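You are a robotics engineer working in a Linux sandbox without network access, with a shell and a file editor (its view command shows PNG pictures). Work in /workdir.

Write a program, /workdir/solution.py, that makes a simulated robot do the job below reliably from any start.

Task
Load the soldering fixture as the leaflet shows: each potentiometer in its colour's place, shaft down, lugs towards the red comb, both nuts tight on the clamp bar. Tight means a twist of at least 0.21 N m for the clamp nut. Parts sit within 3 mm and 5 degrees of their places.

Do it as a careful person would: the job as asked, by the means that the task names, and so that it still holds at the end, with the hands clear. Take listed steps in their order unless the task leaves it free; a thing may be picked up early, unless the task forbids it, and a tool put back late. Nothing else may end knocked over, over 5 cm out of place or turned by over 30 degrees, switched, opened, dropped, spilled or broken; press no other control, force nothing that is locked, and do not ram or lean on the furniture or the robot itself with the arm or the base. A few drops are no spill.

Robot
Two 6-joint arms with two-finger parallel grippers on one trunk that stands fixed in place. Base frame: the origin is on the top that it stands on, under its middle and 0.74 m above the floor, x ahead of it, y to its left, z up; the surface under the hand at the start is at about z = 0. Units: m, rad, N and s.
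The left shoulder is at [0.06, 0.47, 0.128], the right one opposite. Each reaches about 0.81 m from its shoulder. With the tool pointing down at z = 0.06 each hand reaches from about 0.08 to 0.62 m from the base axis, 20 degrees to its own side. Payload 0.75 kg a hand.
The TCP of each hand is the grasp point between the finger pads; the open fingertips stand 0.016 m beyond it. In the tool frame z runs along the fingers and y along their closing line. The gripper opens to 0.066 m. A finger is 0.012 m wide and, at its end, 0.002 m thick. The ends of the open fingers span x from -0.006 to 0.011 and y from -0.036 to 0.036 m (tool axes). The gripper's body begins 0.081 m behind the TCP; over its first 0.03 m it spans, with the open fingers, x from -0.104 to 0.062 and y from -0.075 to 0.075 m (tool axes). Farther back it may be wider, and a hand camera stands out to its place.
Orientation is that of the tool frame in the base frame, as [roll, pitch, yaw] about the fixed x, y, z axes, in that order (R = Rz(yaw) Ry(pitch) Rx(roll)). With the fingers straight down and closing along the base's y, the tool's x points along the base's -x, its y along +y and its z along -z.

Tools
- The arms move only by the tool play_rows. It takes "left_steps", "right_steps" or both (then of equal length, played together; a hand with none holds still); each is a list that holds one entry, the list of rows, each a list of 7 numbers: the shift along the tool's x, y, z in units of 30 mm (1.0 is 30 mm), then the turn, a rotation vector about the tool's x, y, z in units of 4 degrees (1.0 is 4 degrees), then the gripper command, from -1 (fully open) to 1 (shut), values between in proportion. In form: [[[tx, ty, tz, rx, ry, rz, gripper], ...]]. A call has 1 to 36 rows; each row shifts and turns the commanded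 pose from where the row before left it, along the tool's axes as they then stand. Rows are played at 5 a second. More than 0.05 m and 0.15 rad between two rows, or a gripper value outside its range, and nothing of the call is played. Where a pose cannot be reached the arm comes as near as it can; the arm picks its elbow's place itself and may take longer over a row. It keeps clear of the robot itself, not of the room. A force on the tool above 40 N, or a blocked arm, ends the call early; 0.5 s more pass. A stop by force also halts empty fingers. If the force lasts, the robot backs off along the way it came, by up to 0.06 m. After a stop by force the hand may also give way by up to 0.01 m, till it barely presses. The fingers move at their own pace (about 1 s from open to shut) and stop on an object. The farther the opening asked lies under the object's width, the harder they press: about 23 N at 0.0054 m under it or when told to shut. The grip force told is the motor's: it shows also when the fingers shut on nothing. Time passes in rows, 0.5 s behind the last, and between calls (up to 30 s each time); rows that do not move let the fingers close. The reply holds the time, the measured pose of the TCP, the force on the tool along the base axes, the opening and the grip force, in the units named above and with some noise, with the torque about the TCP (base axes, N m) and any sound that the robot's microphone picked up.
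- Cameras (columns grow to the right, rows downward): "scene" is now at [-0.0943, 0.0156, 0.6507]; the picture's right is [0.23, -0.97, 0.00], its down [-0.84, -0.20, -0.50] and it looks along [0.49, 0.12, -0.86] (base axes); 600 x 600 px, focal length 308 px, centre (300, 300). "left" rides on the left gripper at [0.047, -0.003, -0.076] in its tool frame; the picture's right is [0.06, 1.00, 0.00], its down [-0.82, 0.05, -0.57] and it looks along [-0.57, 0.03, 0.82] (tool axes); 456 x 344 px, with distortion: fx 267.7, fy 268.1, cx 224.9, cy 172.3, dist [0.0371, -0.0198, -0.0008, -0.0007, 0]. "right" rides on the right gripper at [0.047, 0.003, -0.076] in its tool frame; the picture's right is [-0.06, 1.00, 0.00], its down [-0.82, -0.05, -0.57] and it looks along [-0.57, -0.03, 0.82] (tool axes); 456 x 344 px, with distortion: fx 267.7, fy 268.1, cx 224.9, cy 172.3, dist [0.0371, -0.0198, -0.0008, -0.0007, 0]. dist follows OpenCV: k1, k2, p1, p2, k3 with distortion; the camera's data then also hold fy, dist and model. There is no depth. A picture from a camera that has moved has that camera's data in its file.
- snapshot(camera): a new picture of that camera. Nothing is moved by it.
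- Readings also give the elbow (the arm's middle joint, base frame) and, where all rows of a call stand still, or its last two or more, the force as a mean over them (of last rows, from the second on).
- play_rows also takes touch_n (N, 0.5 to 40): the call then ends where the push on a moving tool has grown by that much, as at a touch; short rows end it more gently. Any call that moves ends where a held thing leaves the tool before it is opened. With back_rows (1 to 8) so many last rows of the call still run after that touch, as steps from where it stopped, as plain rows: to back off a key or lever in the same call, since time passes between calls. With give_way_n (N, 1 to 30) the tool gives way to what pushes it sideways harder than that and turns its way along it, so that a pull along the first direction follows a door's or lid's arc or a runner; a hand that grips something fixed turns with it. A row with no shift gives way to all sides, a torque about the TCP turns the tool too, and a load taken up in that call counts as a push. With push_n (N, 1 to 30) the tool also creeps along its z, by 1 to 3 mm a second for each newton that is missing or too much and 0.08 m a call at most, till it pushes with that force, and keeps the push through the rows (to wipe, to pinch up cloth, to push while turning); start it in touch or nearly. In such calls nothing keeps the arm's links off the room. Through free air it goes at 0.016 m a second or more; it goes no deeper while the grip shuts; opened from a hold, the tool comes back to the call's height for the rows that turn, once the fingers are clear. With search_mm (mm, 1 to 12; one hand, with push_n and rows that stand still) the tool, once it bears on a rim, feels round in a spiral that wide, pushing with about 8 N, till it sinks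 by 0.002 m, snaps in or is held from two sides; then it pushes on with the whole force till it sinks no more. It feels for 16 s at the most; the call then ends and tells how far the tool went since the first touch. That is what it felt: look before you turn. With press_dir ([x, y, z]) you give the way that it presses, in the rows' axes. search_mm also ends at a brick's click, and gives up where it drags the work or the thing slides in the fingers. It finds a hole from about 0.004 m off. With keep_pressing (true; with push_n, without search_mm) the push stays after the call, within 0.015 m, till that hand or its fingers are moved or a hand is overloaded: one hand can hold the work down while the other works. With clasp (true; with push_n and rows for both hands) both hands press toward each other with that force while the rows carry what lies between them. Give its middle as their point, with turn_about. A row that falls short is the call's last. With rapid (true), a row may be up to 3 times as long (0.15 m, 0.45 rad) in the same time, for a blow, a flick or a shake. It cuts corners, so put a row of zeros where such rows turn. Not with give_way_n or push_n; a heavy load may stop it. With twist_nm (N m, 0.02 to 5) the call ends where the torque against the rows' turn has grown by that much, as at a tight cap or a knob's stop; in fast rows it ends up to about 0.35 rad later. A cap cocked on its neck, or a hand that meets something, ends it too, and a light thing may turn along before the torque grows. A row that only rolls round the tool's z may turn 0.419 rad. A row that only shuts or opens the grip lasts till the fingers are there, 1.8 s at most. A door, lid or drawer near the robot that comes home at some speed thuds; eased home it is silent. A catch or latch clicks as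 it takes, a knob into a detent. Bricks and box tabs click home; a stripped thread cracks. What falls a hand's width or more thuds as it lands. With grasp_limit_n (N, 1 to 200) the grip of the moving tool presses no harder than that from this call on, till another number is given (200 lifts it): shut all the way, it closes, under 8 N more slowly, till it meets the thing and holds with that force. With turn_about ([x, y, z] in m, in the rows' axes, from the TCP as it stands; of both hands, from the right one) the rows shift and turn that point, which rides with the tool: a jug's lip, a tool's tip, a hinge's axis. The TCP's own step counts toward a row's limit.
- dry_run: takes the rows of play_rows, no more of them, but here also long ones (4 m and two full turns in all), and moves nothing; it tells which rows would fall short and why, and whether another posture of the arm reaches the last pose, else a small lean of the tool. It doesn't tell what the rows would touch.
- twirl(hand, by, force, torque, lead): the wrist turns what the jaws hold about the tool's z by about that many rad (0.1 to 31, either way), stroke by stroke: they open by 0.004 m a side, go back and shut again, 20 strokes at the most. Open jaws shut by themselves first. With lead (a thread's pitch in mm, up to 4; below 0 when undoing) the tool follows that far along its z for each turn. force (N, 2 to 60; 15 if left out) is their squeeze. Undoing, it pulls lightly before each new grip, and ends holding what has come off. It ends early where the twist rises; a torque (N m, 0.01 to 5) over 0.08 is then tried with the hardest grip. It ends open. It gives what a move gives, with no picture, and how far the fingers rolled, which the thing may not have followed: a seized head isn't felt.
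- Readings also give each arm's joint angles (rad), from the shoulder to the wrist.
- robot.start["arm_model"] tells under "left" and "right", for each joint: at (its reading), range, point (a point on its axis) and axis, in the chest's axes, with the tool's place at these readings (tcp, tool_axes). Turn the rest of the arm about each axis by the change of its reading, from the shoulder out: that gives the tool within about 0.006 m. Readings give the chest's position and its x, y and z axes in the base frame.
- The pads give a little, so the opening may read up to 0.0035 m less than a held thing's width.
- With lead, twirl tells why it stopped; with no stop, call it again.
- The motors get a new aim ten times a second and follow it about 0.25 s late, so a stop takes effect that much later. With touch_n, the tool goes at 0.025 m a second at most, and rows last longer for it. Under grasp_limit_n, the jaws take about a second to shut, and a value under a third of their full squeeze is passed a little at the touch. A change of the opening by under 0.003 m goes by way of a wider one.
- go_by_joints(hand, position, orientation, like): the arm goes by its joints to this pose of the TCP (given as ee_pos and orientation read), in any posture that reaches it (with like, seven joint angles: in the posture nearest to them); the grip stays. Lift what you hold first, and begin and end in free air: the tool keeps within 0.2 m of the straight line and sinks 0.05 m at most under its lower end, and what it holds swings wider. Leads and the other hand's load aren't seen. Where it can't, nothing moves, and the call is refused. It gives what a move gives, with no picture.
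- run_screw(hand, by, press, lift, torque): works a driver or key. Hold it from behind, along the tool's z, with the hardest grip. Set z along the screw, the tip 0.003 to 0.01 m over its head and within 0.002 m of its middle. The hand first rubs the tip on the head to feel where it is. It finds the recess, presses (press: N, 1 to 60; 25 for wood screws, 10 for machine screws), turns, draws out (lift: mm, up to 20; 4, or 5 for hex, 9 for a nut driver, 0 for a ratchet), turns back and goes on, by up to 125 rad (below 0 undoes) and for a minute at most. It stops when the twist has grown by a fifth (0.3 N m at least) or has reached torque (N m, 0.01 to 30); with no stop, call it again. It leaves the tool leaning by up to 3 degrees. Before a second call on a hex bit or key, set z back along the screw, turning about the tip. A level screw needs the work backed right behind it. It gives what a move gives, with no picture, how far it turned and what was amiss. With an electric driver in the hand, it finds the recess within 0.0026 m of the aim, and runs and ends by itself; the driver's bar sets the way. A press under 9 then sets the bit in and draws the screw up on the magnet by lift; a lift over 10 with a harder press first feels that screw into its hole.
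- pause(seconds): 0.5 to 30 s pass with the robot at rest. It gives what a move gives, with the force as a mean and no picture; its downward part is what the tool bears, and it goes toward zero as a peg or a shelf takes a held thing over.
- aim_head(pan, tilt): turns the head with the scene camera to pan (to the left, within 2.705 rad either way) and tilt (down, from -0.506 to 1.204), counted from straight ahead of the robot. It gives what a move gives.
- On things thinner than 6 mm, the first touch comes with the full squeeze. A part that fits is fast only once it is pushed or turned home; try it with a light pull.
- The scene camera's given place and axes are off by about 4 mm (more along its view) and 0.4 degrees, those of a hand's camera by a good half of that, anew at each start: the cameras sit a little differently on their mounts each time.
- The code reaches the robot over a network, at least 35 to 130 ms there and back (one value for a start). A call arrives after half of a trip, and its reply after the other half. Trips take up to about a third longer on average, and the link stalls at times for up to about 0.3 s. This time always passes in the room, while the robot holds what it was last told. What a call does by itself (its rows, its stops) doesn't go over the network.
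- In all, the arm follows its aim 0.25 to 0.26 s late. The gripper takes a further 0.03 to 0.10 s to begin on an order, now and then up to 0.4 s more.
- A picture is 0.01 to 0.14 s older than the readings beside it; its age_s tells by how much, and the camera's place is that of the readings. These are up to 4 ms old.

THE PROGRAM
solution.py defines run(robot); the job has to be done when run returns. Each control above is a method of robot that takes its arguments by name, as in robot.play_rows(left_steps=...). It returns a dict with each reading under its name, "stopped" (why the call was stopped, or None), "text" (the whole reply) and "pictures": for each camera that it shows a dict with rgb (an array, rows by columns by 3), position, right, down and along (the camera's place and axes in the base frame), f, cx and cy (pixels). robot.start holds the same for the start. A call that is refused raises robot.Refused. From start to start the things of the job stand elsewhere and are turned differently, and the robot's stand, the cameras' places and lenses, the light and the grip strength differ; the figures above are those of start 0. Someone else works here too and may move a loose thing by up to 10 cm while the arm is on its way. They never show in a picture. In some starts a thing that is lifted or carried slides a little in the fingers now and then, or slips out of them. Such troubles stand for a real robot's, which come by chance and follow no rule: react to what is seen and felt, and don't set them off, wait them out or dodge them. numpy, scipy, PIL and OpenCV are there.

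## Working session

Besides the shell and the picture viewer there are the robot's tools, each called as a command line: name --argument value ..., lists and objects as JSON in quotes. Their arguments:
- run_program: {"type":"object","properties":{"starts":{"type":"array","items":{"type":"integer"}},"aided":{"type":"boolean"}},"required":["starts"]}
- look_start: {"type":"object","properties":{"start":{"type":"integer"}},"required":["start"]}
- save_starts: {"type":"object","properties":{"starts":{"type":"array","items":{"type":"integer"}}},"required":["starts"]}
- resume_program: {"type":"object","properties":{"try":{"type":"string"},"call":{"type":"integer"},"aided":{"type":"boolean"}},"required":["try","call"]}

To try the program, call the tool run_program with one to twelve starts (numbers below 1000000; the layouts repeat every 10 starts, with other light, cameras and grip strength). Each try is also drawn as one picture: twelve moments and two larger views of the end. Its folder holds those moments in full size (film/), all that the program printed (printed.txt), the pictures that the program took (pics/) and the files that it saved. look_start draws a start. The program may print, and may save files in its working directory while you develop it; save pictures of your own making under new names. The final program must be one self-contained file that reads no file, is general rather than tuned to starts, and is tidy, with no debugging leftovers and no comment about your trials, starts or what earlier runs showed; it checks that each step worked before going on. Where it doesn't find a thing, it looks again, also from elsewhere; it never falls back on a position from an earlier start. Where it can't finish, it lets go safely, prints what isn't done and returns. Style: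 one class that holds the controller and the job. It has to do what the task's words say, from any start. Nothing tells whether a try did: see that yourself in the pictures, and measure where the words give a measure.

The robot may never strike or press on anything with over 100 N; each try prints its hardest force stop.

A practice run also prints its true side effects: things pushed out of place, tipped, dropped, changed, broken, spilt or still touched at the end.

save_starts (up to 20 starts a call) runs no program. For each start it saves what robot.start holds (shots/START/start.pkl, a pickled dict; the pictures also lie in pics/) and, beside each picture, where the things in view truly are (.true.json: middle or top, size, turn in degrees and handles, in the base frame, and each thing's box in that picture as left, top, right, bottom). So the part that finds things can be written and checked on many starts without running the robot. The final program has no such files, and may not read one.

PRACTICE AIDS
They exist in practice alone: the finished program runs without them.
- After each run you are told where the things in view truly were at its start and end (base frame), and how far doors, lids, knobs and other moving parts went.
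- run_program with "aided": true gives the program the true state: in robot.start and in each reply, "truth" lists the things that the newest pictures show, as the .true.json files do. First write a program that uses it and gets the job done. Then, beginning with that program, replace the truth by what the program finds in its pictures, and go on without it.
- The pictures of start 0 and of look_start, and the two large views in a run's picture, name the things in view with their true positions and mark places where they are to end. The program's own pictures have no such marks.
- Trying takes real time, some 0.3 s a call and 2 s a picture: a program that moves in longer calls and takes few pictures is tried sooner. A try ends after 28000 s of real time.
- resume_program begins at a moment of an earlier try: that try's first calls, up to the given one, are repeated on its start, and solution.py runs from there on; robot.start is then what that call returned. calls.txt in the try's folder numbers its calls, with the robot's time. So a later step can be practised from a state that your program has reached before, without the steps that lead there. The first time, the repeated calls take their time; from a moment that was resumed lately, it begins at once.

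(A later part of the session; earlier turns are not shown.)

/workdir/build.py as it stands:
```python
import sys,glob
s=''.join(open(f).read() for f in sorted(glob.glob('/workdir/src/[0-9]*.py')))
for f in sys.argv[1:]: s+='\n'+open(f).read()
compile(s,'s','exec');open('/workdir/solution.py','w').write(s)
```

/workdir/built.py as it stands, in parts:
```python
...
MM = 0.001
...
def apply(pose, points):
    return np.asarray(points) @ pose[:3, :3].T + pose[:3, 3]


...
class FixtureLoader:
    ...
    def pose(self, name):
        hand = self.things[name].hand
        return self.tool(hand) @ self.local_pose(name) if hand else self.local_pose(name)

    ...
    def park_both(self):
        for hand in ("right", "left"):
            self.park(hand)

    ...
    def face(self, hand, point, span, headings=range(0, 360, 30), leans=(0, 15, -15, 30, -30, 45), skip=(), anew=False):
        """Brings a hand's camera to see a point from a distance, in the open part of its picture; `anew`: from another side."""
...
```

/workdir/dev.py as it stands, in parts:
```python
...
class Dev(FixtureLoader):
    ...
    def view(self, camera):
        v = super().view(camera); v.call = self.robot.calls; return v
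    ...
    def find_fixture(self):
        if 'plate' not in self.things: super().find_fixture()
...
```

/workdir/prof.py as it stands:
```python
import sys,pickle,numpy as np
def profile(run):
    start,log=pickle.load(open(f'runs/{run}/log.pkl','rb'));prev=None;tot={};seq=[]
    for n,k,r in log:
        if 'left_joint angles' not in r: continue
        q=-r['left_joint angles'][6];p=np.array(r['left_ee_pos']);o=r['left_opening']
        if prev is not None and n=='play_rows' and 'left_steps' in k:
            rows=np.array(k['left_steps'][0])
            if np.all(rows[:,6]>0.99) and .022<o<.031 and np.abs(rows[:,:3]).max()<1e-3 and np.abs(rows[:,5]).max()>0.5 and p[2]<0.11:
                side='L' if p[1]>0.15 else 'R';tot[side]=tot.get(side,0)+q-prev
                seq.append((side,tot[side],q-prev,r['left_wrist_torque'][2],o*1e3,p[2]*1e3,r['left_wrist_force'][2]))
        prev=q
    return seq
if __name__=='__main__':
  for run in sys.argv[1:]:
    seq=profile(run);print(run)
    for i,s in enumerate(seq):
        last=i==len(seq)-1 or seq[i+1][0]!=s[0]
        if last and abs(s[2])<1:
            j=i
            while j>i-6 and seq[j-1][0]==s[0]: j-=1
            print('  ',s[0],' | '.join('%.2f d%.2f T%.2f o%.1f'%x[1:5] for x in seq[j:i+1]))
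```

```bash
cd /workdir && for r in runs/029* runs/030*; do echo == $r; cat $r/out.txt | grep -h "FINE\|TRUTH" | cut -c1-330; done; python prof.py 029_start31 030_start31
```

```text
== runs/029_start31
[585 0s] TRUTH begin [('bar', (0.298, 0.18, 0.053), -90.0, 0, (0.046, 0.06)), ('nut', (0.298, 0.038, 0.068), -127.0, 0, (0.061, 0.076)), ('nut', (0.298, 0.322, 0.069), -22.0, 0, (0.061, 0.076))]
[614 985s] FINE the left nut 0.06/28.8 0.05/28.8 0.07/28.8 0.02/28.8 0.03/28.8 0.04/28.8 0.02/28.8 0.02/28.8 0.03/28.8 0.03/28.8 0.02/28.8 0.00/28.8 0.03/28.8 0.04/28.8 0.03/28.8 0.01/28.8 0.00/28.8 -0.01/28.8 0.03/28.8 0.07/28.8 0.03/28.8 0.06/28.8
[617 986s] TRUTH stroke [('bar', (0.298, 0.18, 0.053), -90.0, 0, (0.046, 0.06)), ('nut', (0.298, 0.038, 0.068), -127.0, 0, (0.061, 0.076)), ('nut', (0.298, 0.322, 0.068), 63.0, 0, (0.061, 0.076))]
[644 1012s] FINE the left nut 0.00/28.8 0.03/28.8 0.05/28.8 0.05/28.8 0.03/28.8 0.03/28.8 0.03/28.8 0.05/28.8 0.05/28.8 0.02/28.8 0.01/28.8 0.04/28.8 0.06/28.8 0.06/28.8 0.05/28.8 0.04/28.8 0.02/28.8 0.02/28.8 0.03/28.8 0.02/28.8 0.03/28.8 0.01/28.8
[647 1013s] TRUTH stroke [('bar', (0.298, 0.18, 0.053), -90.0, 0, (0.046, 0.061)), ('nut', (0.298, 0.038, 0.068), -127.0, 0, (0.061, 0.076)), ('nut', (0.298, 0.322, 0.067), 148.0, 0, (0.06, 0.075))]
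[660 1028s] FINE the left nut 0.02/29.1 0.09/29.1 0.14/29.1 0.29/29.1 0.26/29.1 0.21/27.2 0.39/26.9 0.50/26.9
[663 1029s] TRUTH stroke [('bar', (0.298, 0.18, 0.053), -90.0, 0, (0.046, 0.061)), ('nut', (0.298, 0.038, 0.068), -127.0, 0, (0.061, 0.076)), ('nut', (0.298, 0.322, 0.067), 76.0, 0, (0.06, 0.075))]
[695 1062s] FINE the right nut 0.09/26.9 0.13/26.9 0.12/26.9 0.15/26.9 0.17/26.9 0.20/26.9 0.18/26.9 0.20/26.9 0.20/26.9 0.23/26.9 0.18/26.9 0.26/26.9 0.22/26.9 0.21/26.9 0.25/26.9 0.28/26.9 0.30/26.9 0.31/26.9 0.32/26.9 0.35/26.9 0.31/26.9 0.34/26.9
[698 1063s] TRUTH stroke [('bar', (0.297, 0.18, 0.053), -90.0, 0, (0.046, 0.06)), ('nut', (0.298, 0.038, 0.068), -39.0, 0, (0.06, 0.075)), ('nut', (0.298, 0.322, 0.067), 77.0, 0, (0.06, 0.075))]
[719 1084s] FINE the right nut 0.32/26.9 0.39/26.9 0.36/26.9 0.40/26.9 0.43/26.9 0.46/26.9 0.47/26.9 0.51/26.9 0.51/27.2 0.46/27.8 0.34/27.8 0.53/27.8 0.42/25.9 0.53/25.9 0.52/25.3 0.58/25.3
[722 1085s] TRUTH stroke [('bar', (0.297, 0.18, 0.053), -90.0, 0, (0.046, 0.06)), ('nut', (0.298, 0.038, 0.067), 169.0, 0, (0.06, 0.075)), ('nut', (0.298, 0.322, 0.067), 77.0, 0, (0.06, 0.075))]
[730 1098s] FINE the left nut 0.50/27.2
[733 1099s] TRUTH stroke [('bar', (0.297, 0.18, 0.053), -90.0, 0, (0.046, 0.06)), ('nut', (0.298, 0.038, 0.067), 169.0, 0, (0.06, 0.075)), ('nut', (0.298, 0.322, 0.067), 77.0, 0, (0.06, 0.075))]
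== runs/030_start31
[479 769s] TRUTH run down [('bar', (0.225, -0.207, 0.007), -19.0, 0, (0.0, 0.014)), ('nut', (0.298, 0.038, 0.068), -52.0, 0, (0.061, 0.076)), ('nut', (0.375, 0.018, 0.008), -26.0, 0, (0.0, 0.015))]
[507 799s] FINE the right nut 0.04/28.2 0.07/27.8 0.07/27.8 0.04/27.8 0.05/27.8 0.07/27.5 0.04/27.5 0.02/27.5 0.06/27.5 0.03/27.5 0.01/27.5 0.02/27.5 0.06/27.5 0.02/27.5 0.05/27.5 0.01/27.5 0.09/27.5 0.01/27.5 0.03/27.5 0.06/27.2 0.07/27.2 0.03/27.2
[510 800s] TRUTH stroke [('bar', (0.225, -0.207, 0.007), -19.0, 0, (0.0, 0.014)), ('nut', (0.298, 0.038, 0.068), 41.0, 0, (0.06, 0.075)), ('nut', (0.375, 0.018, 0.008), -26.0, 0, (0.0, 0.015))]
[533 823s] FINE the right nut 0.02/28.2 0.04/27.8 0.01/27.8 0.07/27.5 0.03/27.5 -0.01/27.5 0.04/27.5 0.04/27.5 0.01/27.5 0.01/27.5 0.02/27.5 0.04/27.5 0.10/27.2 0.23/27.2 0.32/26.9 0.43/27.8
[536 825s] TRUTH stroke [('bar', (0.225, -0.207, 0.007), -19.0, 0, (0.0, 0.014)), ('nut', (0.298, 0.038, 0.067), -136.0, 0, (0.06, 0.075)), ('nut', (0.375, 0.018, 0.008), -26.0, 0, (0.0, 0.015))]
029_start31
   L 10.09 d0.22 T0.09 o29.1 | 10.31 d0.22 T0.14 o29.1 | 10.52 d0.21 T0.29 o29.1 | 10.74 d0.21 T0.26 o29.1 | 10.97 d0.23 T0.21 o27.2 | 11.17 d0.21 T0.39 o26.9 | 11.38 d0.21 T0.50 o26.9
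   R 6.96 d0.22 T0.46 o27.8 | 7.19 d0.23 T0.34 o27.8 | 7.41 d0.21 T0.53 o27.8 | 7.63 d0.23 T0.42 o25.9 | 7.84 d0.21 T0.53 o25.9 | 8.06 d0.22 T0.52 o25.3 | 8.28 d0.21 T0.58 o25.3
   L 11.56 d0.18 T0.50 o27.2
030_start31
   R 37.05 d0.22 T0.01 o27.5 | 37.27 d0.22 T0.02 o27.5 | 37.49 d0.22 T0.04 o27.5 | 37.70 d0.21 T0.10 o27.2 | 37.92 d0.21 T0.23 o27.2 | 38.13 d0.21 T0.32 o26.9 | 38.34 d0.21 T0.43 o27.8
```

```bash
cd /workdir && ls tmp pics | head -80; grep -n "leaflet" *.py | grep -v "^built\|^solution" | cut -c1-160 | head -20
```

```text
pics:

tmp:
a.png
a.txt
b.png
b.txt
built8818.py
built8819.py
built9089.py
built9090.py
built9226.py
c.png
c.txt
close0.pkl
close1.pkl
conf.txt
four0.pkl
four1.pkl
keep.py
m.jpg
map2.pkl
mid.png
o1.txt
o2.txt
rp
sfm.pkl
sfm2.pkl
snap
snapA.txt
snapB.txt
snapa.log
snapb.log
t7a.txt
t7b.txt
tcp.png
up.pkl
v.jpg
views.pkl
wrist.png
e1.py:39:        self.put("leaflet"''','''        self.come_back(before)
e1.py:40:        self.put("leaflet"''')
e1.py:52:        likely &= ~self.hidden(eye[:3, 3], points, {view.camera, *self.things} - {"leaflet"})
e1.py:126:                 if thing.kind != "leaflet" and (thing.examined or thing.kind not in COLOURS)]''',
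e1.py:127:'''        names = [each for each in self.things if each not in ("leaflet", *self.unexamined())]''')
e4.py:8:        return merged(scenery[:1]), merged(scenery + self.bodies([hand, self.load_of(hand), "leaflet", *skip]))
e4.py:11:        """(pose, bulk) of the walls, of what stands along them, and of the leaflet with the space behind it."""
e4.py:12:        bench, leaflet = (self.pose(name) if name in self.things else shift(z=-2) for name in ("plate", "leaflet"))
e4.py:13:        return [(bench, self.WALLS_BULK), (bench, self.CLUTTER_BULK), (leaflet, self.LEAFLET_BULK)]
e8.py:2:cut('25_find.py','    def find_block(','    def find_leaflet(','''    def find_block(self, view, kind, former=0.0):
rp1.py:13:    v=L.make_view('scene',start['pictures']['scene']);L.find_block(v,'plate');L.put('plate','plate',L.pose('plate'),[0]*6);L.find_leaflet(v);L.find_bl
rp4.py:8:v=L.make_view('scene',start['pictures']['scene']);L.find_block(v,'plate');L.put('plate','plate',L.pose('plate'),[0]*6);L.find_leaflet(v);L.find_block(v
t21.py:6:    clear=L.uncovered(v,[name for name in L.things if name!='leaflet'])
t3.py:8:    L.find_leaflet(v);E+=L.edges
t3.py:26:    lf=inverse(L.pose('plate'))@L.pose('leaflet')
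t3.py:27:    print(i,round(time.time()-t0,1),L.pose('plate')[:2,3]*1e3,round(yaw_of(L.pose('plate'))/DEG,1),'leaf',lf[:3,3]*1e3,turn_of(lf)/DEG,' '.join(out),[(
```

```bash
cd /workdir && cat > leaf.py <<'EOF'
RESUME=None
def experiment(L):
    L.find_fixture()
    leaf=L.pose('leaflet')
    for k,(x,z) in enumerate([(-105,190),(105,190),(-105,90),(105,90)]):
        p=apply(leaf,(x*MM,0,z*MM))
        try:
            L.face('left',p,0.2,(0,-15,15,-30),(60,50,70,40),skip=list(L.things))
            v=L.view('left');cv2.imwrite(f'leaf{k}.png',v.rgb.clip(0,255).astype(np.uint8)[...,::-1])
        except RuntimeError as e: print('trouble',e)
    L.park_both()
EOF
python build.py dev.py leaf.py
```

```text
(no output)
```

run_program --starts '[0,1,2,3,4,5,6,7,8,9]'

```text
start 0: the program ran to its end; ended at 25 s after 13 calls; force stops 0; side effects: none; picture: runs/031_start0/film.png
truly, at the start (base frame, m): nest bar middle [0.205, -0.105, 0.013], turned -4.0 degrees; clamp bar middle [0.225, -0.197, 0.007], turned 13.0 degrees; lead comb middle [0.294, -0.278, 0.014], turned -177.0 degrees; green potentiometer middle [0.141, 0.342, 0.016], turned 21.0 degrees; green potentiometer middle [0.395, 0.313, 0.016], turned 61.0 degrees; blue potentiometer middle [0.352, 0.523, 0.016], turned 94.0 degrees; green potentiometer middle [0.389, 0.175, 0.016], turned 38.0 degrees; blue potentiometer middle [0.44, 0.332, 0.016], turned -13.0 degrees; blue potentiometer middle [0.343, 0.28, 0.016], turned 44.0 degrees; green potentiometer middle [0.247, 0.542, 0.016], turned 86.0 degrees; blue potentiometer middle [0.157, 0.233, 0.016], turned -151.0 degrees; clamp nut middle [0.138, 0.082, 0.008], turned 68.0 degrees; clamp nut middle [0.377, 0.122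, 0.008], turned 94.0 degrees; thumb nut middle [0.403, -0.468, 0.008], turned 90.0 degrees; thumb nut middle [0.338, -0.468, 0.008], turned 90.0 degrees; spacer middle [0.273, -0.468, 0.017], turned 90.0 degrees
truly, at the end (base frame, m): nest bar middle [0.205, -0.105, 0.013], turned -4.0 degrees; clamp bar middle [0.225, -0.197, 0.007], turned 13.0 degrees; lead comb middle [0.294, -0.278, 0.014], turned -177.0 degrees; green potentiometer middle [0.141, 0.342, 0.016], turned 21.0 degrees; green potentiometer middle [0.395, 0.313, 0.016], turned 61.0 degrees; blue potentiometer middle [0.352, 0.523, 0.016], turned 94.0 degrees; green potentiometer middle [0.389, 0.175, 0.016], turned 38.0 degrees; blue potentiometer middle [0.44, 0.332, 0.016], turned -13.0 degrees; blue potentiometer middle [0.343, 0.28, 0.016], turned 44.0 degrees; green potentiometer middle [0.247, 0.542, 0.016], turned 86.0 degrees; blue potentiometer middle [0.157, 0.233, 0.016], turned -151.0 degrees; clamp nut middle [0.138, 0.082, 0.008], turned 68.0 degrees; clamp nut middle [0.377, 0.122, 0.008], turned 94.0 degrees; dimmer board middle [0.308, -0.365, 0.029], turned 0.0 degrees; potentiometer rack middle [0.288, 0.405, 0.012], turned -90.0 degrees; spacer middle [0.273, -0.468, 0.017], turned 90.0 degrees

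start 1: the program ran to its end; ended at 27 s after 14 calls; force stops 0; side effects: none; picture: runs/031_start1/film.png
truly, at the start (base frame, m): nest bar middle [0.224, -0.045, 0.013], turned 4.0 degrees; clamp bar middle [0.252, -0.11, 0.007], turned 0.0 degrees; lead comb middle [0.315, -0.159, 0.014], turned -4.0 degrees; green potentiometer middle [0.193, 0.241, 0.016], turned -79.0 degrees; green potentiometer middle [0.412, 0.235, 0.016], turned -93.0 degrees; blue potentiometer middle [0.292, 0.531, 0.016], turned 51.0 degrees; green potentiometer middle [0.197, 0.316, 0.016], turned 99.0 degrees; blue potentiometer middle [0.348, 0.576, 0.016], turned -82.0 degrees; blue potentiometer middle [0.154, 0.377, 0.016], turned 43.0 degrees; green potentiometer middle [0.199, 0.165, 0.016], turned -40.0 degrees; blue potentiometer middle [0.377, 0.332, 0.016], turned -28.0 degrees; clamp nut middle [0.375, 0.018, 0.008], turned -26.0 degrees; clamp nut middle [0.364, 0.128, 0.008], turned 135.0 degrees; thumb nut middle [0.403, -0.418, 0.008], turned 90.0 degrees; thumb nut middle [0.338, -0.418, 0.008], turned 90.0 degrees; spacer middle [0.273, -0.418, 0.017], turned 90.0 degrees
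truly, at the end (base frame, m): nest bar middle [0.224, -0.045, 0.013], turned 4.0 degrees; clamp bar middle [0.252, -0.11, 0.007], turned 0.0 degrees; lead comb middle [0.315, -0.159, 0.014], turned -4.0 degrees; green potentiometer middle [0.193, 0.241, 0.016], turned -79.0 degrees; green potentiometer middle [0.412, 0.235, 0.016], turned -93.0 degrees; blue potentiometer middle [0.292, 0.531, 0.016], turned 51.0 degrees; green potentiometer middle [0.197, 0.316, 0.016], turned 99.0 degrees; blue potentiometer middle [0.348, 0.576, 0.016], turned -82.0 degrees; blue potentiometer middle [0.154, 0.377, 0.016], turned 43.0 degrees; green potentiometer middle [0.199, 0.165, 0.016], turned -40.0 degrees; blue potentiometer middle [0.377, 0.332, 0.016], turned -28.0 degrees; clamp nut middle [0.375, 0.018, 0.008], turned -26.0 degrees; clamp nut middle [0.364, 0.128, 0.008], turned 135.0 degrees; potentiometer rack middle [0.288, 0.455, 0.012], turned -90.0 degrees; spacer middle [0.273, -0.418, 0.017], turned 90.0 degrees; thumb nut middle [0.338, -0.418, 0.008], turned 90.0 degrees

start 2: the program ran to its end; ended at 26 s after 14 calls; force stops 0; side effects: none; picture: runs/031_start2/film.png
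truly, at the start (base frame, m): nest bar middle [0.404, -0.125, 0.013], turned 0.0 degrees; clamp bar middle [0.349, -0.182, 0.007], turned -5.0 degrees; lead comb middle [0.34, -0.265, 0.014], turned 169.0 degrees; green potentiometer middle [0.335, 0.329, 0.016], turned -86.0 degrees; green potentiometer middle [0.198, 0.544, 0.016], turned -38.0 degrees; blue potentiometer middle [0.44, 0.184, 0.016], turned 149.0 degrees; green potentiometer middle [0.451, 0.461, 0.016], turned 59.0 degrees; blue potentiometer middle [0.162, 0.268, 0.016], turned 48.0 degrees; blue potentiometer middle [0.092, 0.336, 0.016], turned 16.0 degrees; green potentiometer middle [0.19, 0.143, 0.016], turned -56.0 degrees; blue potentiometer middle [0.43, 0.312, 0.016], turned 55.0 degrees; clamp nut middle [0.327, -0.067, 0.008], turned -106.0 degrees; clamp nut middle [0.395, 0.019, 0.008], turned -21.0 degrees; thumb nut middle [0.403, -0.468, 0.008], turned 90.0 degrees; thumb nut middle [0.338, -0.468, 0.008], turned 90.0 degrees; spacer middle [0.273, -0.468, 0.017], turned 90.0 degrees
truly, at the end (base frame, m): nest bar middle [0.404, -0.125, 0.013], turned 0.0 degrees; clamp bar middle [0.349, -0.182, 0.007], turned -5.0 degrees; lead comb middle [0.34, -0.265, 0.014], turned 169.0 degrees; green potentiometer middle [0.335, 0.329, 0.016], turned -86.0 degrees; green potentiometer middle [0.198, 0.544, 0.016], turned -38.0 degrees; blue potentiometer middle [0.44, 0.184, 0.016], turned 149.0 degrees; green potentiometer middle [0.451, 0.461, 0.016], turned 59.0 degrees; blue potentiometer middle [0.162, 0.268, 0.016], turned 48.0 degrees; blue potentiometer middle [0.092, 0.336, 0.016], turned 16.0 degrees; green potentiometer middle [0.19, 0.143, 0.016], turned -56.0 degrees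; blue potentiometer middle [0.43, 0.312, 0.016], turned 55.0 degrees; clamp nut middle [0.327, -0.067, 0.008], turned -106.0 degrees; clamp nut middle [0.395, 0.019, 0.008], turned -21.0 degrees; dimmer board middle [0.308, -0.365, 0.029], turned 0.0 degrees; potentiometer rack middle [0.288, 0.405, 0.012], turned -90.0 degrees; spacer middle [0.273, -0.468, 0.017], turned 90.0 degrees

start 3: the program ran to its end; ended at 28 s after 14 calls; force stops 0; side effects: none; picture: runs/031_start3/film.png
truly, at the start (base frame, m): nest bar middle [0.194, -0.091, 0.013], turned -179.0 degrees; clamp bar middle [0.132, -0.176, 0.007], turned -3.0 degrees; lead comb middle [0.291, -0.245, 0.014], turned 3.0 degrees; green potentiometer middle [0.552, 0.407, 0.016], turned 24.0 degrees; green potentiometer middle [0.308, 0.35, 0.02], turned 99.0 degrees; blue potentiometer middle [0.129, 0.078, 0.016], turned -98.0 degrees; green potentiometer middle [0.357, 0.516, 0.016], turned 78.0 degrees; blue potentiometer middle [0.381, 0.218, 0.016], turned -108.0 degrees; blue potentiometer middle [0.28, 0.299, 0.02], turned -148.0 degrees; green potentiometer middle [0.342, 0.291, 0.016], turned -17.0 degrees; blue potentiometer middle [0.133, 0.307, 0.016], turned 105.0 degrees; clamp nut middle [0.419, 0.29, 0.008], turned 19.0 degrees; clamp nut middle [0.399, -0.055, 0.008], turned 60.0 degrees; thumb nut middle [0.403, -0.468, 0.008], turned 90.0 degrees; thumb nut middle [0.338, -0.468, 0.008], turned 90.0 degrees; spacer middle [0.273, -0.468, 0.017], turned 90.0 degrees
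truly, at the end (base frame, m): nest bar middle [0.194, -0.091, 0.013], turned -179.0 degrees; clamp bar middle [0.132, -0.176, 0.007], turned -3.0 degrees; lead comb middle [0.291, -0.245, 0.014], turned 3.0 degrees; green potentiometer middle [0.552, 0.407, 0.016], turned 24.0 degrees; green potentiometer middle [0.308, 0.35, 0.02], turned 99.0 degrees; blue potentiometer middle [0.129, 0.078, 0.016], turned -98.0 degrees; green potentiometer middle [0.357, 0.516, 0.016], turned 78.0 degrees; blue potentiometer middle [0.381, 0.218, 0.016], turned -108.0 degrees; blue potentiometer middle [0.28, 0.299, 0.02], turned -148.0 degrees; green potentiometer middle [0.342, 0.291, 0.016], turned -17.0 degrees; blue potentiometer middle [0.133, 0.307, 0.016], turned 105.0 degrees; clamp nut middle [0.419, 0.29, 0.008], turned 19.0 degrees; clamp nut middle [0.399, -0.055, 0.008], turned 60.0 degrees; dimmer board middle [0.308, -0.365, 0.029], turned 0.0 degrees; potentiometer rack middle [0.288, 0.405, 0.012], turned -90.0 degrees; spacer middle [0.273, -0.468, 0.017], turned 90.0 degrees

start 4: the program ran to its end; ended at 25 s after 13 calls; force stops 0; side effects: none; picture: runs/031_start4/film.png
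truly, at the start (base frame, m): nest bar middle [0.339, -0.12, 0.013], turned 2.0 degrees; clamp bar middle [0.272, -0.066, 0.007], turned 2.0 degrees; lead comb middle [0.306, -0.244, 0.014], turned 12.0 degrees; green potentiometer middle [0.344, 0.346, 0.016], turned -176.0 degrees; green potentiometer middle [0.191, 0.301, 0.016], turned 46.0 degrees; blue potentiometer middle [0.255, 0.105, 0.016], turned 8.0 degrees; green potentiometer middle [0.439, 0.493, 0.016], turned 122.0 degrees; blue potentiometer middle [0.323, 0.327, 0.016], turned -72.0 degrees; blue potentiometer middle [0.445, 0.282, 0.016], turned -66.0 degrees; green potentiometer middle [0.432, 0.229, 0.016], turned -100.0 degrees; blue potentiometer middle [0.472, 0.125, 0.016], turned -5.0 degrees; clamp nut middle [0.423, 0.097, 0.008], turned 33.0 degrees; clamp nut middle [0.17, 0.2, 0.008], turned -111.0 degrees; thumb nut middle [0.388, -0.468, 0.008], turned 90.0 degrees; spacer middle [0.323, -0.468, 0.017], turned 90.0 degrees; thumb nut middle [0.453, -0.468, 0.008], turned 90.0 degrees
truly, at the end (base frame, m): nest bar middle [0.339, -0.12, 0.013], turned 2.0 degrees; clamp bar middle [0.272, -0.066, 0.007], turned 2.0 degrees; lead comb middle [0.306, -0.244, 0.014], turned 12.0 degrees; green potentiometer middle [0.344, 0.346, 0.016], turned -176.0 degrees; green potentiometer middle [0.191, 0.301, 0.016], turned 46.0 degrees; blue potentiometer middle [0.255, 0.105, 0.016], turned 8.0 degrees; green potentiometer middle [0.439, 0.493, 0.016], turned 122.0 degrees; blue potentiometer middle [0.323, 0.327, 0.016], turned -72.0 degrees; blue potentiometer middle [0.445, 0.282, 0.016], turned -66.0 degrees; green potentiometer middle [0.432, 0.229, 0.016], turned -100.0 degrees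; blue potentiometer middle [0.472, 0.125, 0.016], turned -5.0 degrees; clamp nut middle [0.423, 0.097, 0.008], turned 33.0 degrees; clamp nut middle [0.17, 0.2, 0.008], turned -111.0 degrees; dimmer board middle [0.358, -0.365, 0.029], turned 0.0 degrees; spacer middle [0.323, -0.468, 0.017], turned 90.0 degrees; potentiometer rack middle [0.285, 0.447, 0.012], turned -70.0 degrees

start 5: the program ran to its end; ended at 30 s after 14 calls; force stops 0; side effects: none; picture: runs/031_start5/film.png
truly, at the start (base frame, m): nest bar middle [0.321, -0.101, 0.013], turned -3.0 degrees; clamp bar middle [0.33, -0.146, 0.007], turned -180.0 degrees; lead comb middle [0.36, -0.234, 0.014], turned 24.0 degrees; green potentiometer middle [0.179, 0.236, 0.016], turned -158.0 degrees; green potentiometer middle [0.341, 0.518, 0.016], turned -62.0 degrees; blue potentiometer middle [0.448, 0.172, 0.016], turned 20.0 degrees; green potentiometer middle [0.349, 0.308, 0.016], turned 143.0 degrees; blue potentiometer middle [0.173, 0.3, 0.016], turned -22.0 degrees; blue potentiometer middle [0.476, 0.366, 0.016], turned 170.0 degrees; green potentiometer middle [0.387, 0.034, 0.016], turned -58.0 degrees; blue potentiometer middle [0.399, 0.113, 0.016], turned -57.0 degrees; clamp nut middle [0.168, 0.129, 0.008], turned -9.0 degrees; clamp nut middle [0.471, 0.062, 0.008], turned -13.0 degrees; potentiometer rack middle [0.338, 0.405, 0.012], turned -90.0 degrees; fixture leaflet middle [0.626, 0.146, 0.133], turned -91.0 degrees; dimmer board middle [0.358, -0.365, 0.029], turned 0.0 degrees
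truly, at the end (base frame, m): nest bar middle [0.321, -0.101, 0.013], turned -3.0 degrees; clamp bar middle [0.33, -0.146, 0.007], turned -180.0 degrees; lead comb middle [0.36, -0.234, 0.014], turned 24.0 degrees; green potentiometer middle [0.179, 0.236, 0.016], turned -158.0 degrees; green potentiometer middle [0.341, 0.518, 0.016], turned -62.0 degrees; blue potentiometer middle [0.448, 0.172, 0.016], turned 20.0 degrees; green potentiometer middle [0.349, 0.308, 0.016], turned 143.0 degrees; blue potentiometer middle [0.173, 0.3, 0.016], turned -22.0 degrees; blue potentiometer middle [0.476, 0.366, 0.016], turned 170.0 degrees; green potentiometer middle [0.387, 0.034, 0.016], turned -58.0 degrees; blue potentiometer middle [0.399, 0.113, 0.016], turned -57.0 degrees; clamp nut middle [0.168, 0.129, 0.008], turned -9.0 degrees; clamp nut middle [0.471, 0.062, 0.008], turned -13.0 degrees; dimmer board middle [0.358, -0.365, 0.029], turned 0.0 degrees; spacer middle [0.323, -0.468, 0.017], turned 90.0 degrees; potentiometer rack middle [0.338, 0.405, 0.012], turned -90.0 degrees

start 6: the program ran to its end; ended at 29 s after 14 calls; force stops 0; side effects: none; picture: runs/031_start6/film.png
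truly, at the start (base frame, m): nest bar middle [0.308, -0.072, 0.013], turned 7.0 degrees; clamp bar middle [0.323, -0.139, 0.007], turned 2.0 degrees; lead comb middle [0.287, -0.215, 0.014], turned -1.0 degrees; green potentiometer middle [0.451, 0.31, 0.016], turned 15.0 degrees; green potentiometer middle [0.097, 0.157, 0.016], turned 153.0 degrees; blue potentiometer middle [0.167, 0.332, 0.016], turned -28.0 degrees; green potentiometer middle [0.441, 0.019, 0.016], turned 0.0 degrees; blue potentiometer middle [0.504, 0.413, 0.016], turned -91.0 degrees; blue potentiometer middle [0.396, 0.321, 0.016], turned 41.0 degrees; green potentiometer middle [0.447, 0.199, 0.016], turned 35.0 degrees; blue potentiometer middle [0.242, 0.496, 0.016], turned 176.0 degrees; clamp nut middle [0.433, 0.094, 0.008], turned -96.0 degrees; clamp nut middle [0.198, 0.16, 0.008], turned 136.0 degrees; potentiometer rack middle [0.338, 0.405, 0.012], turned -90.0 degrees; fixture leaflet middle [0.598, 0.134, 0.133], turned -87.0 degrees; dimmer board middle [0.358, -0.365, 0.029], turned 0.0 degrees
truly, at the end (base frame, m): nest bar middle [0.308, -0.072, 0.013], turned 7.0 degrees; clamp bar middle [0.323, -0.139, 0.007], turned 2.0 degrees; lead comb middle [0.287, -0.215, 0.014], turned -1.0 degrees; green potentiometer middle [0.451, 0.31, 0.016], turned 15.0 degrees; green potentiometer middle [0.097, 0.157, 0.016], turned 153.0 degrees; blue potentiometer middle [0.167, 0.332, 0.016], turned -28.0 degrees; green potentiometer middle [0.441, 0.019, 0.016], turned 0.0 degrees; blue potentiometer middle [0.504, 0.413, 0.016], turned -91.0 degrees; blue potentiometer middle [0.396, 0.321, 0.016], turned 41.0 degrees; green potentiometer middle [0.447, 0.199, 0.016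], turned 35.0 degrees; blue potentiometer middle [0.242, 0.496, 0.016], turned 176.0 degrees; clamp nut middle [0.433, 0.094, 0.008], turned -96.0 degrees; clamp nut middle [0.198, 0.16, 0.008], turned 136.0 degrees; spacer middle [0.323, -0.468, 0.017], turned 90.0 degrees; dimmer board middle [0.358, -0.365, 0.029], turned 0.0 degrees; potentiometer rack middle [0.338, 0.405, 0.012], turned -90.0 degrees

start 7: the program ran to its end; ended at 26 s after 13 calls; force stops 0; side effects: none; picture: runs/031_start7/film.png
truly, at the start (base frame, m): nest bar middle [0.306, -0.049, 0.013], turned -6.0 degrees; clamp bar middle [0.36, -0.114, 0.007], turned -2.0 degrees; lead comb middle [0.367, -0.156, 0.014], turned 1.0 degrees; green potentiometer middle [0.437, 0.322, 0.016], turned 146.0 degrees; green potentiometer middle [0.193, 0.469, 0.016], turned -24.0 degrees; blue potentiometer middle [0.492, 0.278, 0.016], turned 9.0 degrees; green potentiometer middle [0.227, 0.565, 0.016], turned 143.0 degrees; blue potentiometer middle [0.462, 0.448, 0.016], turned 77.0 degrees; blue potentiometer middle [0.47, 0.191, 0.016], turned -147.0 degrees; green potentiometer middle [0.166, 0.33, 0.016], turned 102.0 degrees; blue potentiometer middle [0.507, 0.511, 0.016], turned 135.0 degrees; clamp nut middle [0.15, 0.171, 0.008], turned 57.0 degrees; clamp nut middle [0.365, -0.223, 0.008], turned 153.0 degrees; thumb nut middle [0.388, -0.418, 0.008], turned 90.0 degrees; spacer middle [0.323, -0.418, 0.017], turned 90.0 degrees; thumb nut middle [0.453, -0.418, 0.008], turned 90.0 degrees
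truly, at the end (base frame, m): nest bar middle [0.306, -0.049, 0.013], turned -6.0 degrees; clamp bar middle [0.36, -0.114, 0.007], turned -2.0 degrees; lead comb middle [0.367, -0.156, 0.014], turned 1.0 degrees; green potentiometer middle [0.437, 0.322, 0.016], turned 146.0 degrees; green potentiometer middle [0.193, 0.469, 0.016], turned -24.0 degrees; blue potentiometer middle [0.492, 0.278, 0.016], turned 9.0 degrees; green potentiometer middle [0.227, 0.565, 0.016], turned 143.0 degrees; blue potentiometer middle [0.462, 0.448, 0.016], turned 77.0 degrees; blue potentiometer middle [0.47, 0.191, 0.016], turned -147.0 degrees; green potentiometer middle [0.166, 0.33, 0.016], turned 102.0 degrees; blue potentiometer middle [0.507, 0.511, 0.016], turned 135.0 degrees; clamp nut middle [0.15, 0.171, 0.008], turned 57.0 degrees; clamp nut middle [0.365, -0.223, 0.008], turned 153.0 degrees; spacer middle [0.323, -0.418, 0.017], turned 90.0 degrees; potentiometer rack middle [0.338, 0.455, 0.012], turned -90.0 degrees; spacer middle [0.258, -0.418, 0.017], turned 90.0 degrees

start 8: the program ran to its end; ended at 27 s after 14 calls; force stops 0; side effects: none; picture: runs/031_start8/film.png
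truly, at the start (base frame, m): nest bar middle [0.263, -0.116, 0.013], turned -1.0 degrees; clamp bar middle [0.293, -0.173, 0.007], turned 4.0 degrees; lead comb middle [0.341, -0.227, 0.014], turned -178.0 degrees; green potentiometer middle [0.1, 0.209, 0.016], turned -79.0 degrees; green potentiometer middle [0.316, 0.497, 0.016], turned 124.0 degrees; blue potentiometer middle [0.416, 0.293, 0.016], turned 110.0 degrees; green potentiometer middle [0.428, 0.186, 0.016], turned -167.0 degrees; blue potentiometer middle [0.175, 0.152, 0.016], turned -172.0 degrees; blue potentiometer middle [0.435, 0.429, 0.016], turned 26.0 degrees; green potentiometer middle [0.367, 0.313, 0.016], turned -60.0 degrees; blue potentiometer middle [0.414, 0.038, 0.016], turned -50.0 degrees; clamp nut middle [0.156, 0.296, 0.008], turned 12.0 degrees; clamp nut middle [0.159, 0.001, 0.008], turned 83.0 degrees; thumb nut middle [0.403, -0.468, 0.008], turned 90.0 degrees; thumb nut middle [0.338, -0.468, 0.008], turned 90.0 degrees; spacer middle [0.273, -0.468, 0.017], turned 90.0 degrees
truly, at the end (base frame, m): nest bar middle [0.263, -0.116, 0.013], turned -1.0 degrees; clamp bar middle [0.293, -0.173, 0.007], turned 4.0 degrees; lead comb middle [0.341, -0.227, 0.014], turned -178.0 degrees; green potentiometer middle [0.1, 0.209, 0.016], turned -79.0 degrees; green potentiometer middle [0.316, 0.497, 0.016], turned 124.0 degrees; blue potentiometer middle [0.416, 0.293, 0.016], turned 110.0 degrees; green potentiometer middle [0.428, 0.186, 0.016], turned -167.0 degrees; blue potentiometer middle [0.175, 0.152, 0.016], turned -172.0 degrees; blue potentiometer middle [0.435, 0.429, 0.016], turned 26.0 degrees; green potentiometer middle [0.367, 0.313, 0.016], turned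 -60.0 degrees; blue potentiometer middle [0.414, 0.038, 0.016], turned -50.0 degrees; clamp nut middle [0.156, 0.296, 0.008], turned 12.0 degrees; clamp nut middle [0.159, 0.001, 0.008], turned 83.0 degrees; dimmer board middle [0.308, -0.365, 0.029], turned 0.0 degrees; potentiometer rack middle [0.288, 0.405, 0.012], turned -90.0 degrees; spacer middle [0.273, -0.468, 0.017], turned 90.0 degrees

start 9: the program ran to its end; ended at 27 s after 14 calls; force stops 0; side effects: none; picture: runs/031_start9/film.png
truly, at the start (base frame, m): nest bar middle [0.259, -0.085, 0.013], turned -12.0 degrees; clamp bar middle [0.244, -0.18, 0.007], turned -8.0 degrees; lead comb middle [0.285, -0.262, 0.014], turned -2.0 degrees; green potentiometer middle [0.254, 0.522, 0.016], turned 112.0 degrees; green potentiometer middle [0.556, 0.381, 0.016], turned -153.0 degrees; blue potentiometer middle [0.417, 0.258, 0.016], turned -105.0 degrees; green potentiometer middle [0.4, 0.188, 0.016], turned 15.0 degrees; blue potentiometer middle [0.31, 0.472, 0.016], turned -8.0 degrees; blue potentiometer middle [0.164, 0.118, 0.016], turned 121.0 degrees; green potentiometer middle [0.409, 0.496, 0.016], turned 20.0 degrees; blue potentiometer middle [0.461, 0.257, 0.016], turned -18.0 degrees; clamp nut middle [0.455, 0.322, 0.008], turned -88.0 degrees; clamp nut middle [0.472, 0.104, 0.008], turned -176.0 degrees; thumb nut middle [0.388, -0.468, 0.008], turned 90.0 degrees; spacer middle [0.323, -0.468, 0.017], turned 90.0 degrees; thumb nut middle [0.453, -0.468, 0.008], turned 90.0 degrees
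truly, at the end (base frame, m): nest bar middle [0.259, -0.085, 0.013], turned -12.0 degrees; clamp bar middle [0.244, -0.18, 0.007], turned -8.0 degrees; lead comb middle [0.285, -0.262, 0.014], turned -2.0 degrees; green potentiometer middle [0.254, 0.522, 0.016], turned 112.0 degrees; green potentiometer middle [0.556, 0.381, 0.016], turned -153.0 degrees; blue potentiometer middle [0.417, 0.258, 0.016], turned -105.0 degrees; green potentiometer middle [0.4, 0.188, 0.016], turned 15.0 degrees; blue potentiometer middle [0.31, 0.472, 0.016], turned -8.0 degrees; blue potentiometer middle [0.164, 0.118, 0.016], turned 121.0 degrees; green potentiometer middle [0.409, 0.496, 0.016], turned 20.0 degrees; blue potentiometer middle [0.461, 0.257, 0.016], turned -18.0 degrees; clamp nut middle [0.455, 0.322, 0.008], turned -88.0 degrees; clamp nut middle [0.472, 0.104, 0.008], turned -176.0 degrees; dimmer board middle [0.358, -0.365, 0.029], turned 0.0 degrees; potentiometer rack middle [0.338, 0.405, 0.012], turned -90.0 degrees; spacer middle [0.323, -0.468, 0.017], turned 90.0 degrees
```

```bash
cd /workdir && ls runs/031_start*/leaf*.png | wc -l; python - <<'EOF'
import cv2,numpy as np,glob
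ims=[cv2.imread(f) for f in sorted(glob.glob('runs/031_start1/leaf*.png'))]
print(len(ims))
while len(ims)<4: ims.append(ims[0]*0)
im=np.vstack([np.hstack(ims[:2]),np.hstack(ims[2:])])
cv2.imwrite('tmp/a.png',cv2.resize(im,None,fx=1.8,fy=1.8,interpolation=cv2.INTER_CUBIC))
EOF
```

```text
40
4
```

View /workdir/tmp/a.png

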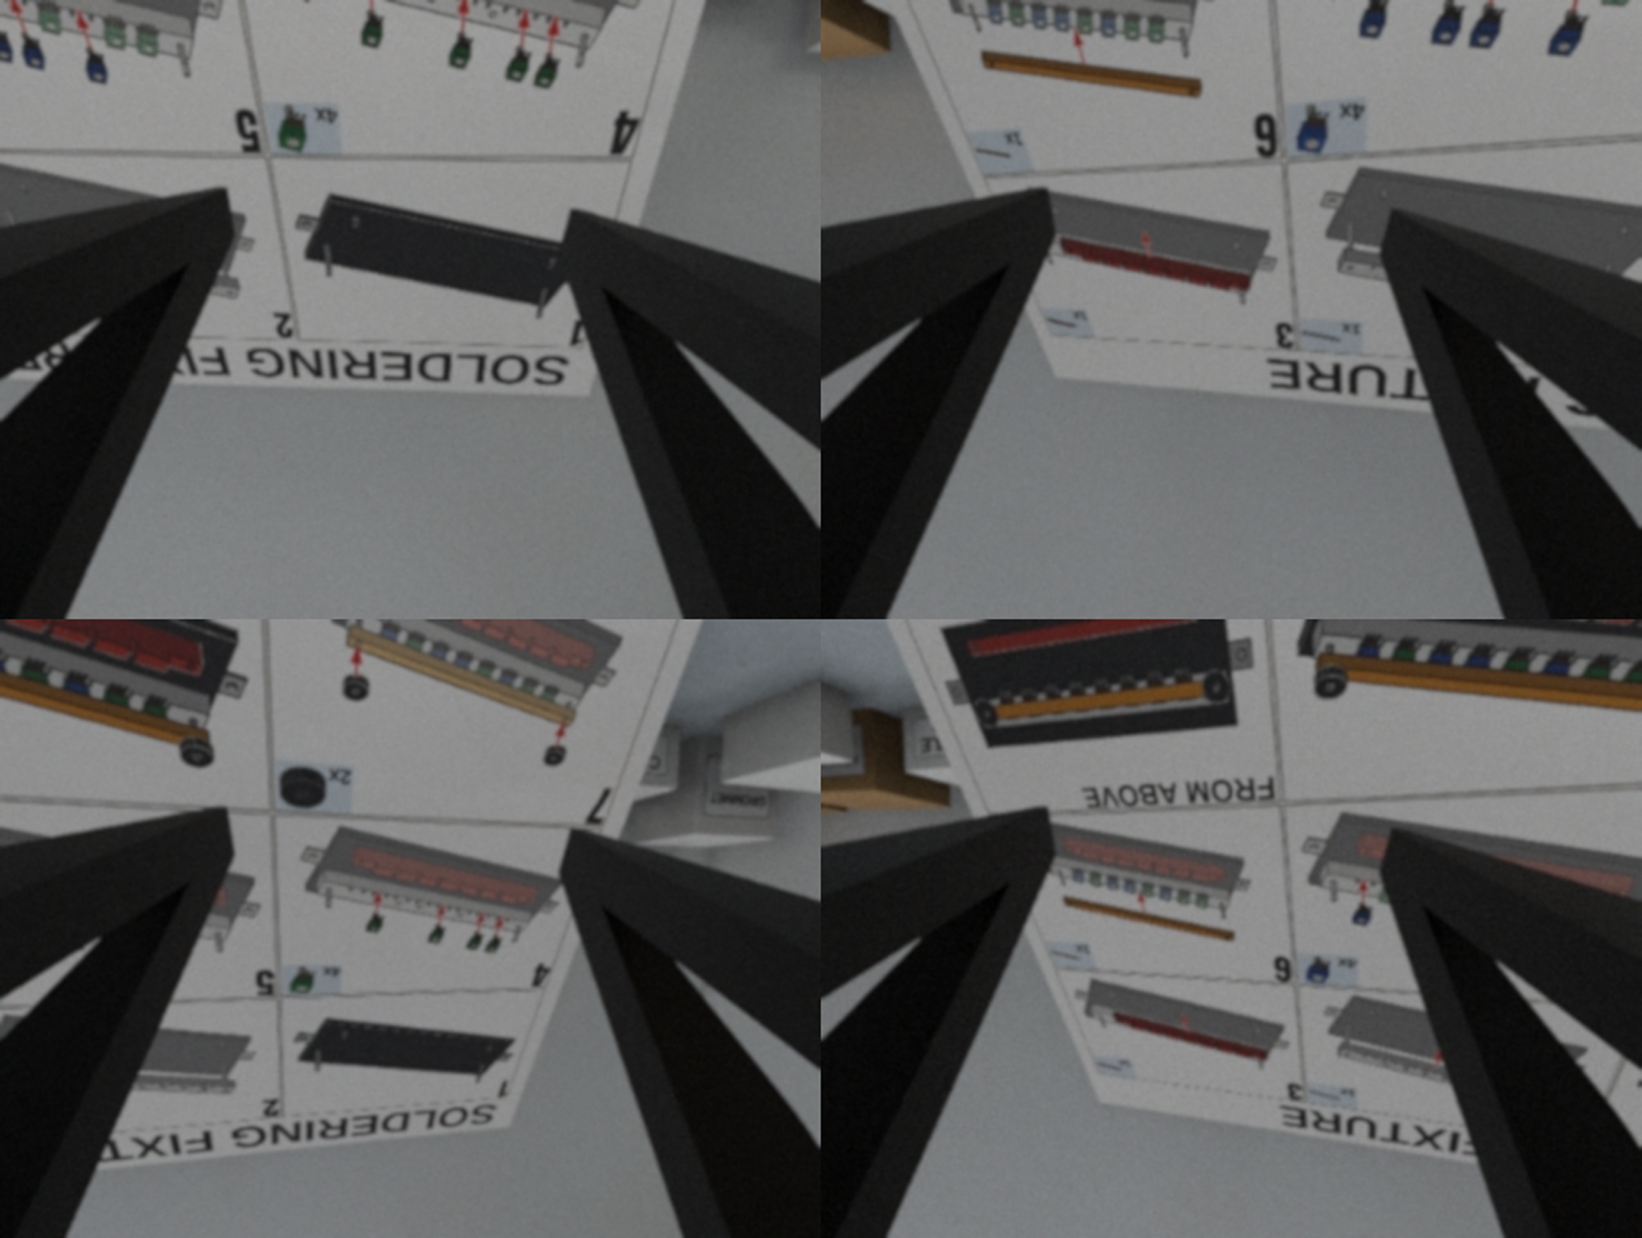

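```bash
cd /workdir && python - <<'EOF'
import cv2,numpy as np,glob
rows=[]
for i in range(10):
    a=cv2.imread(f'runs/031_start{i}/leaf3.png')[::-1,::-1][135:344]
    a=(255*(a/a.max())**0.8).astype(np.uint8)
    cv2.putText(a,str(i),(5,25),0,1,(0,0,255),2);rows.append(a)
im=np.vstack([np.hstack(rows[k:k+2]) for k in range(0,10,2)])
cv2.imwrite('tmp/a.png',cv2.resize(im,None,fx=1.5,fy=1.5,interpolation=cv2.INTER_CUBIC))
EOF
```

```text
(no output)
```

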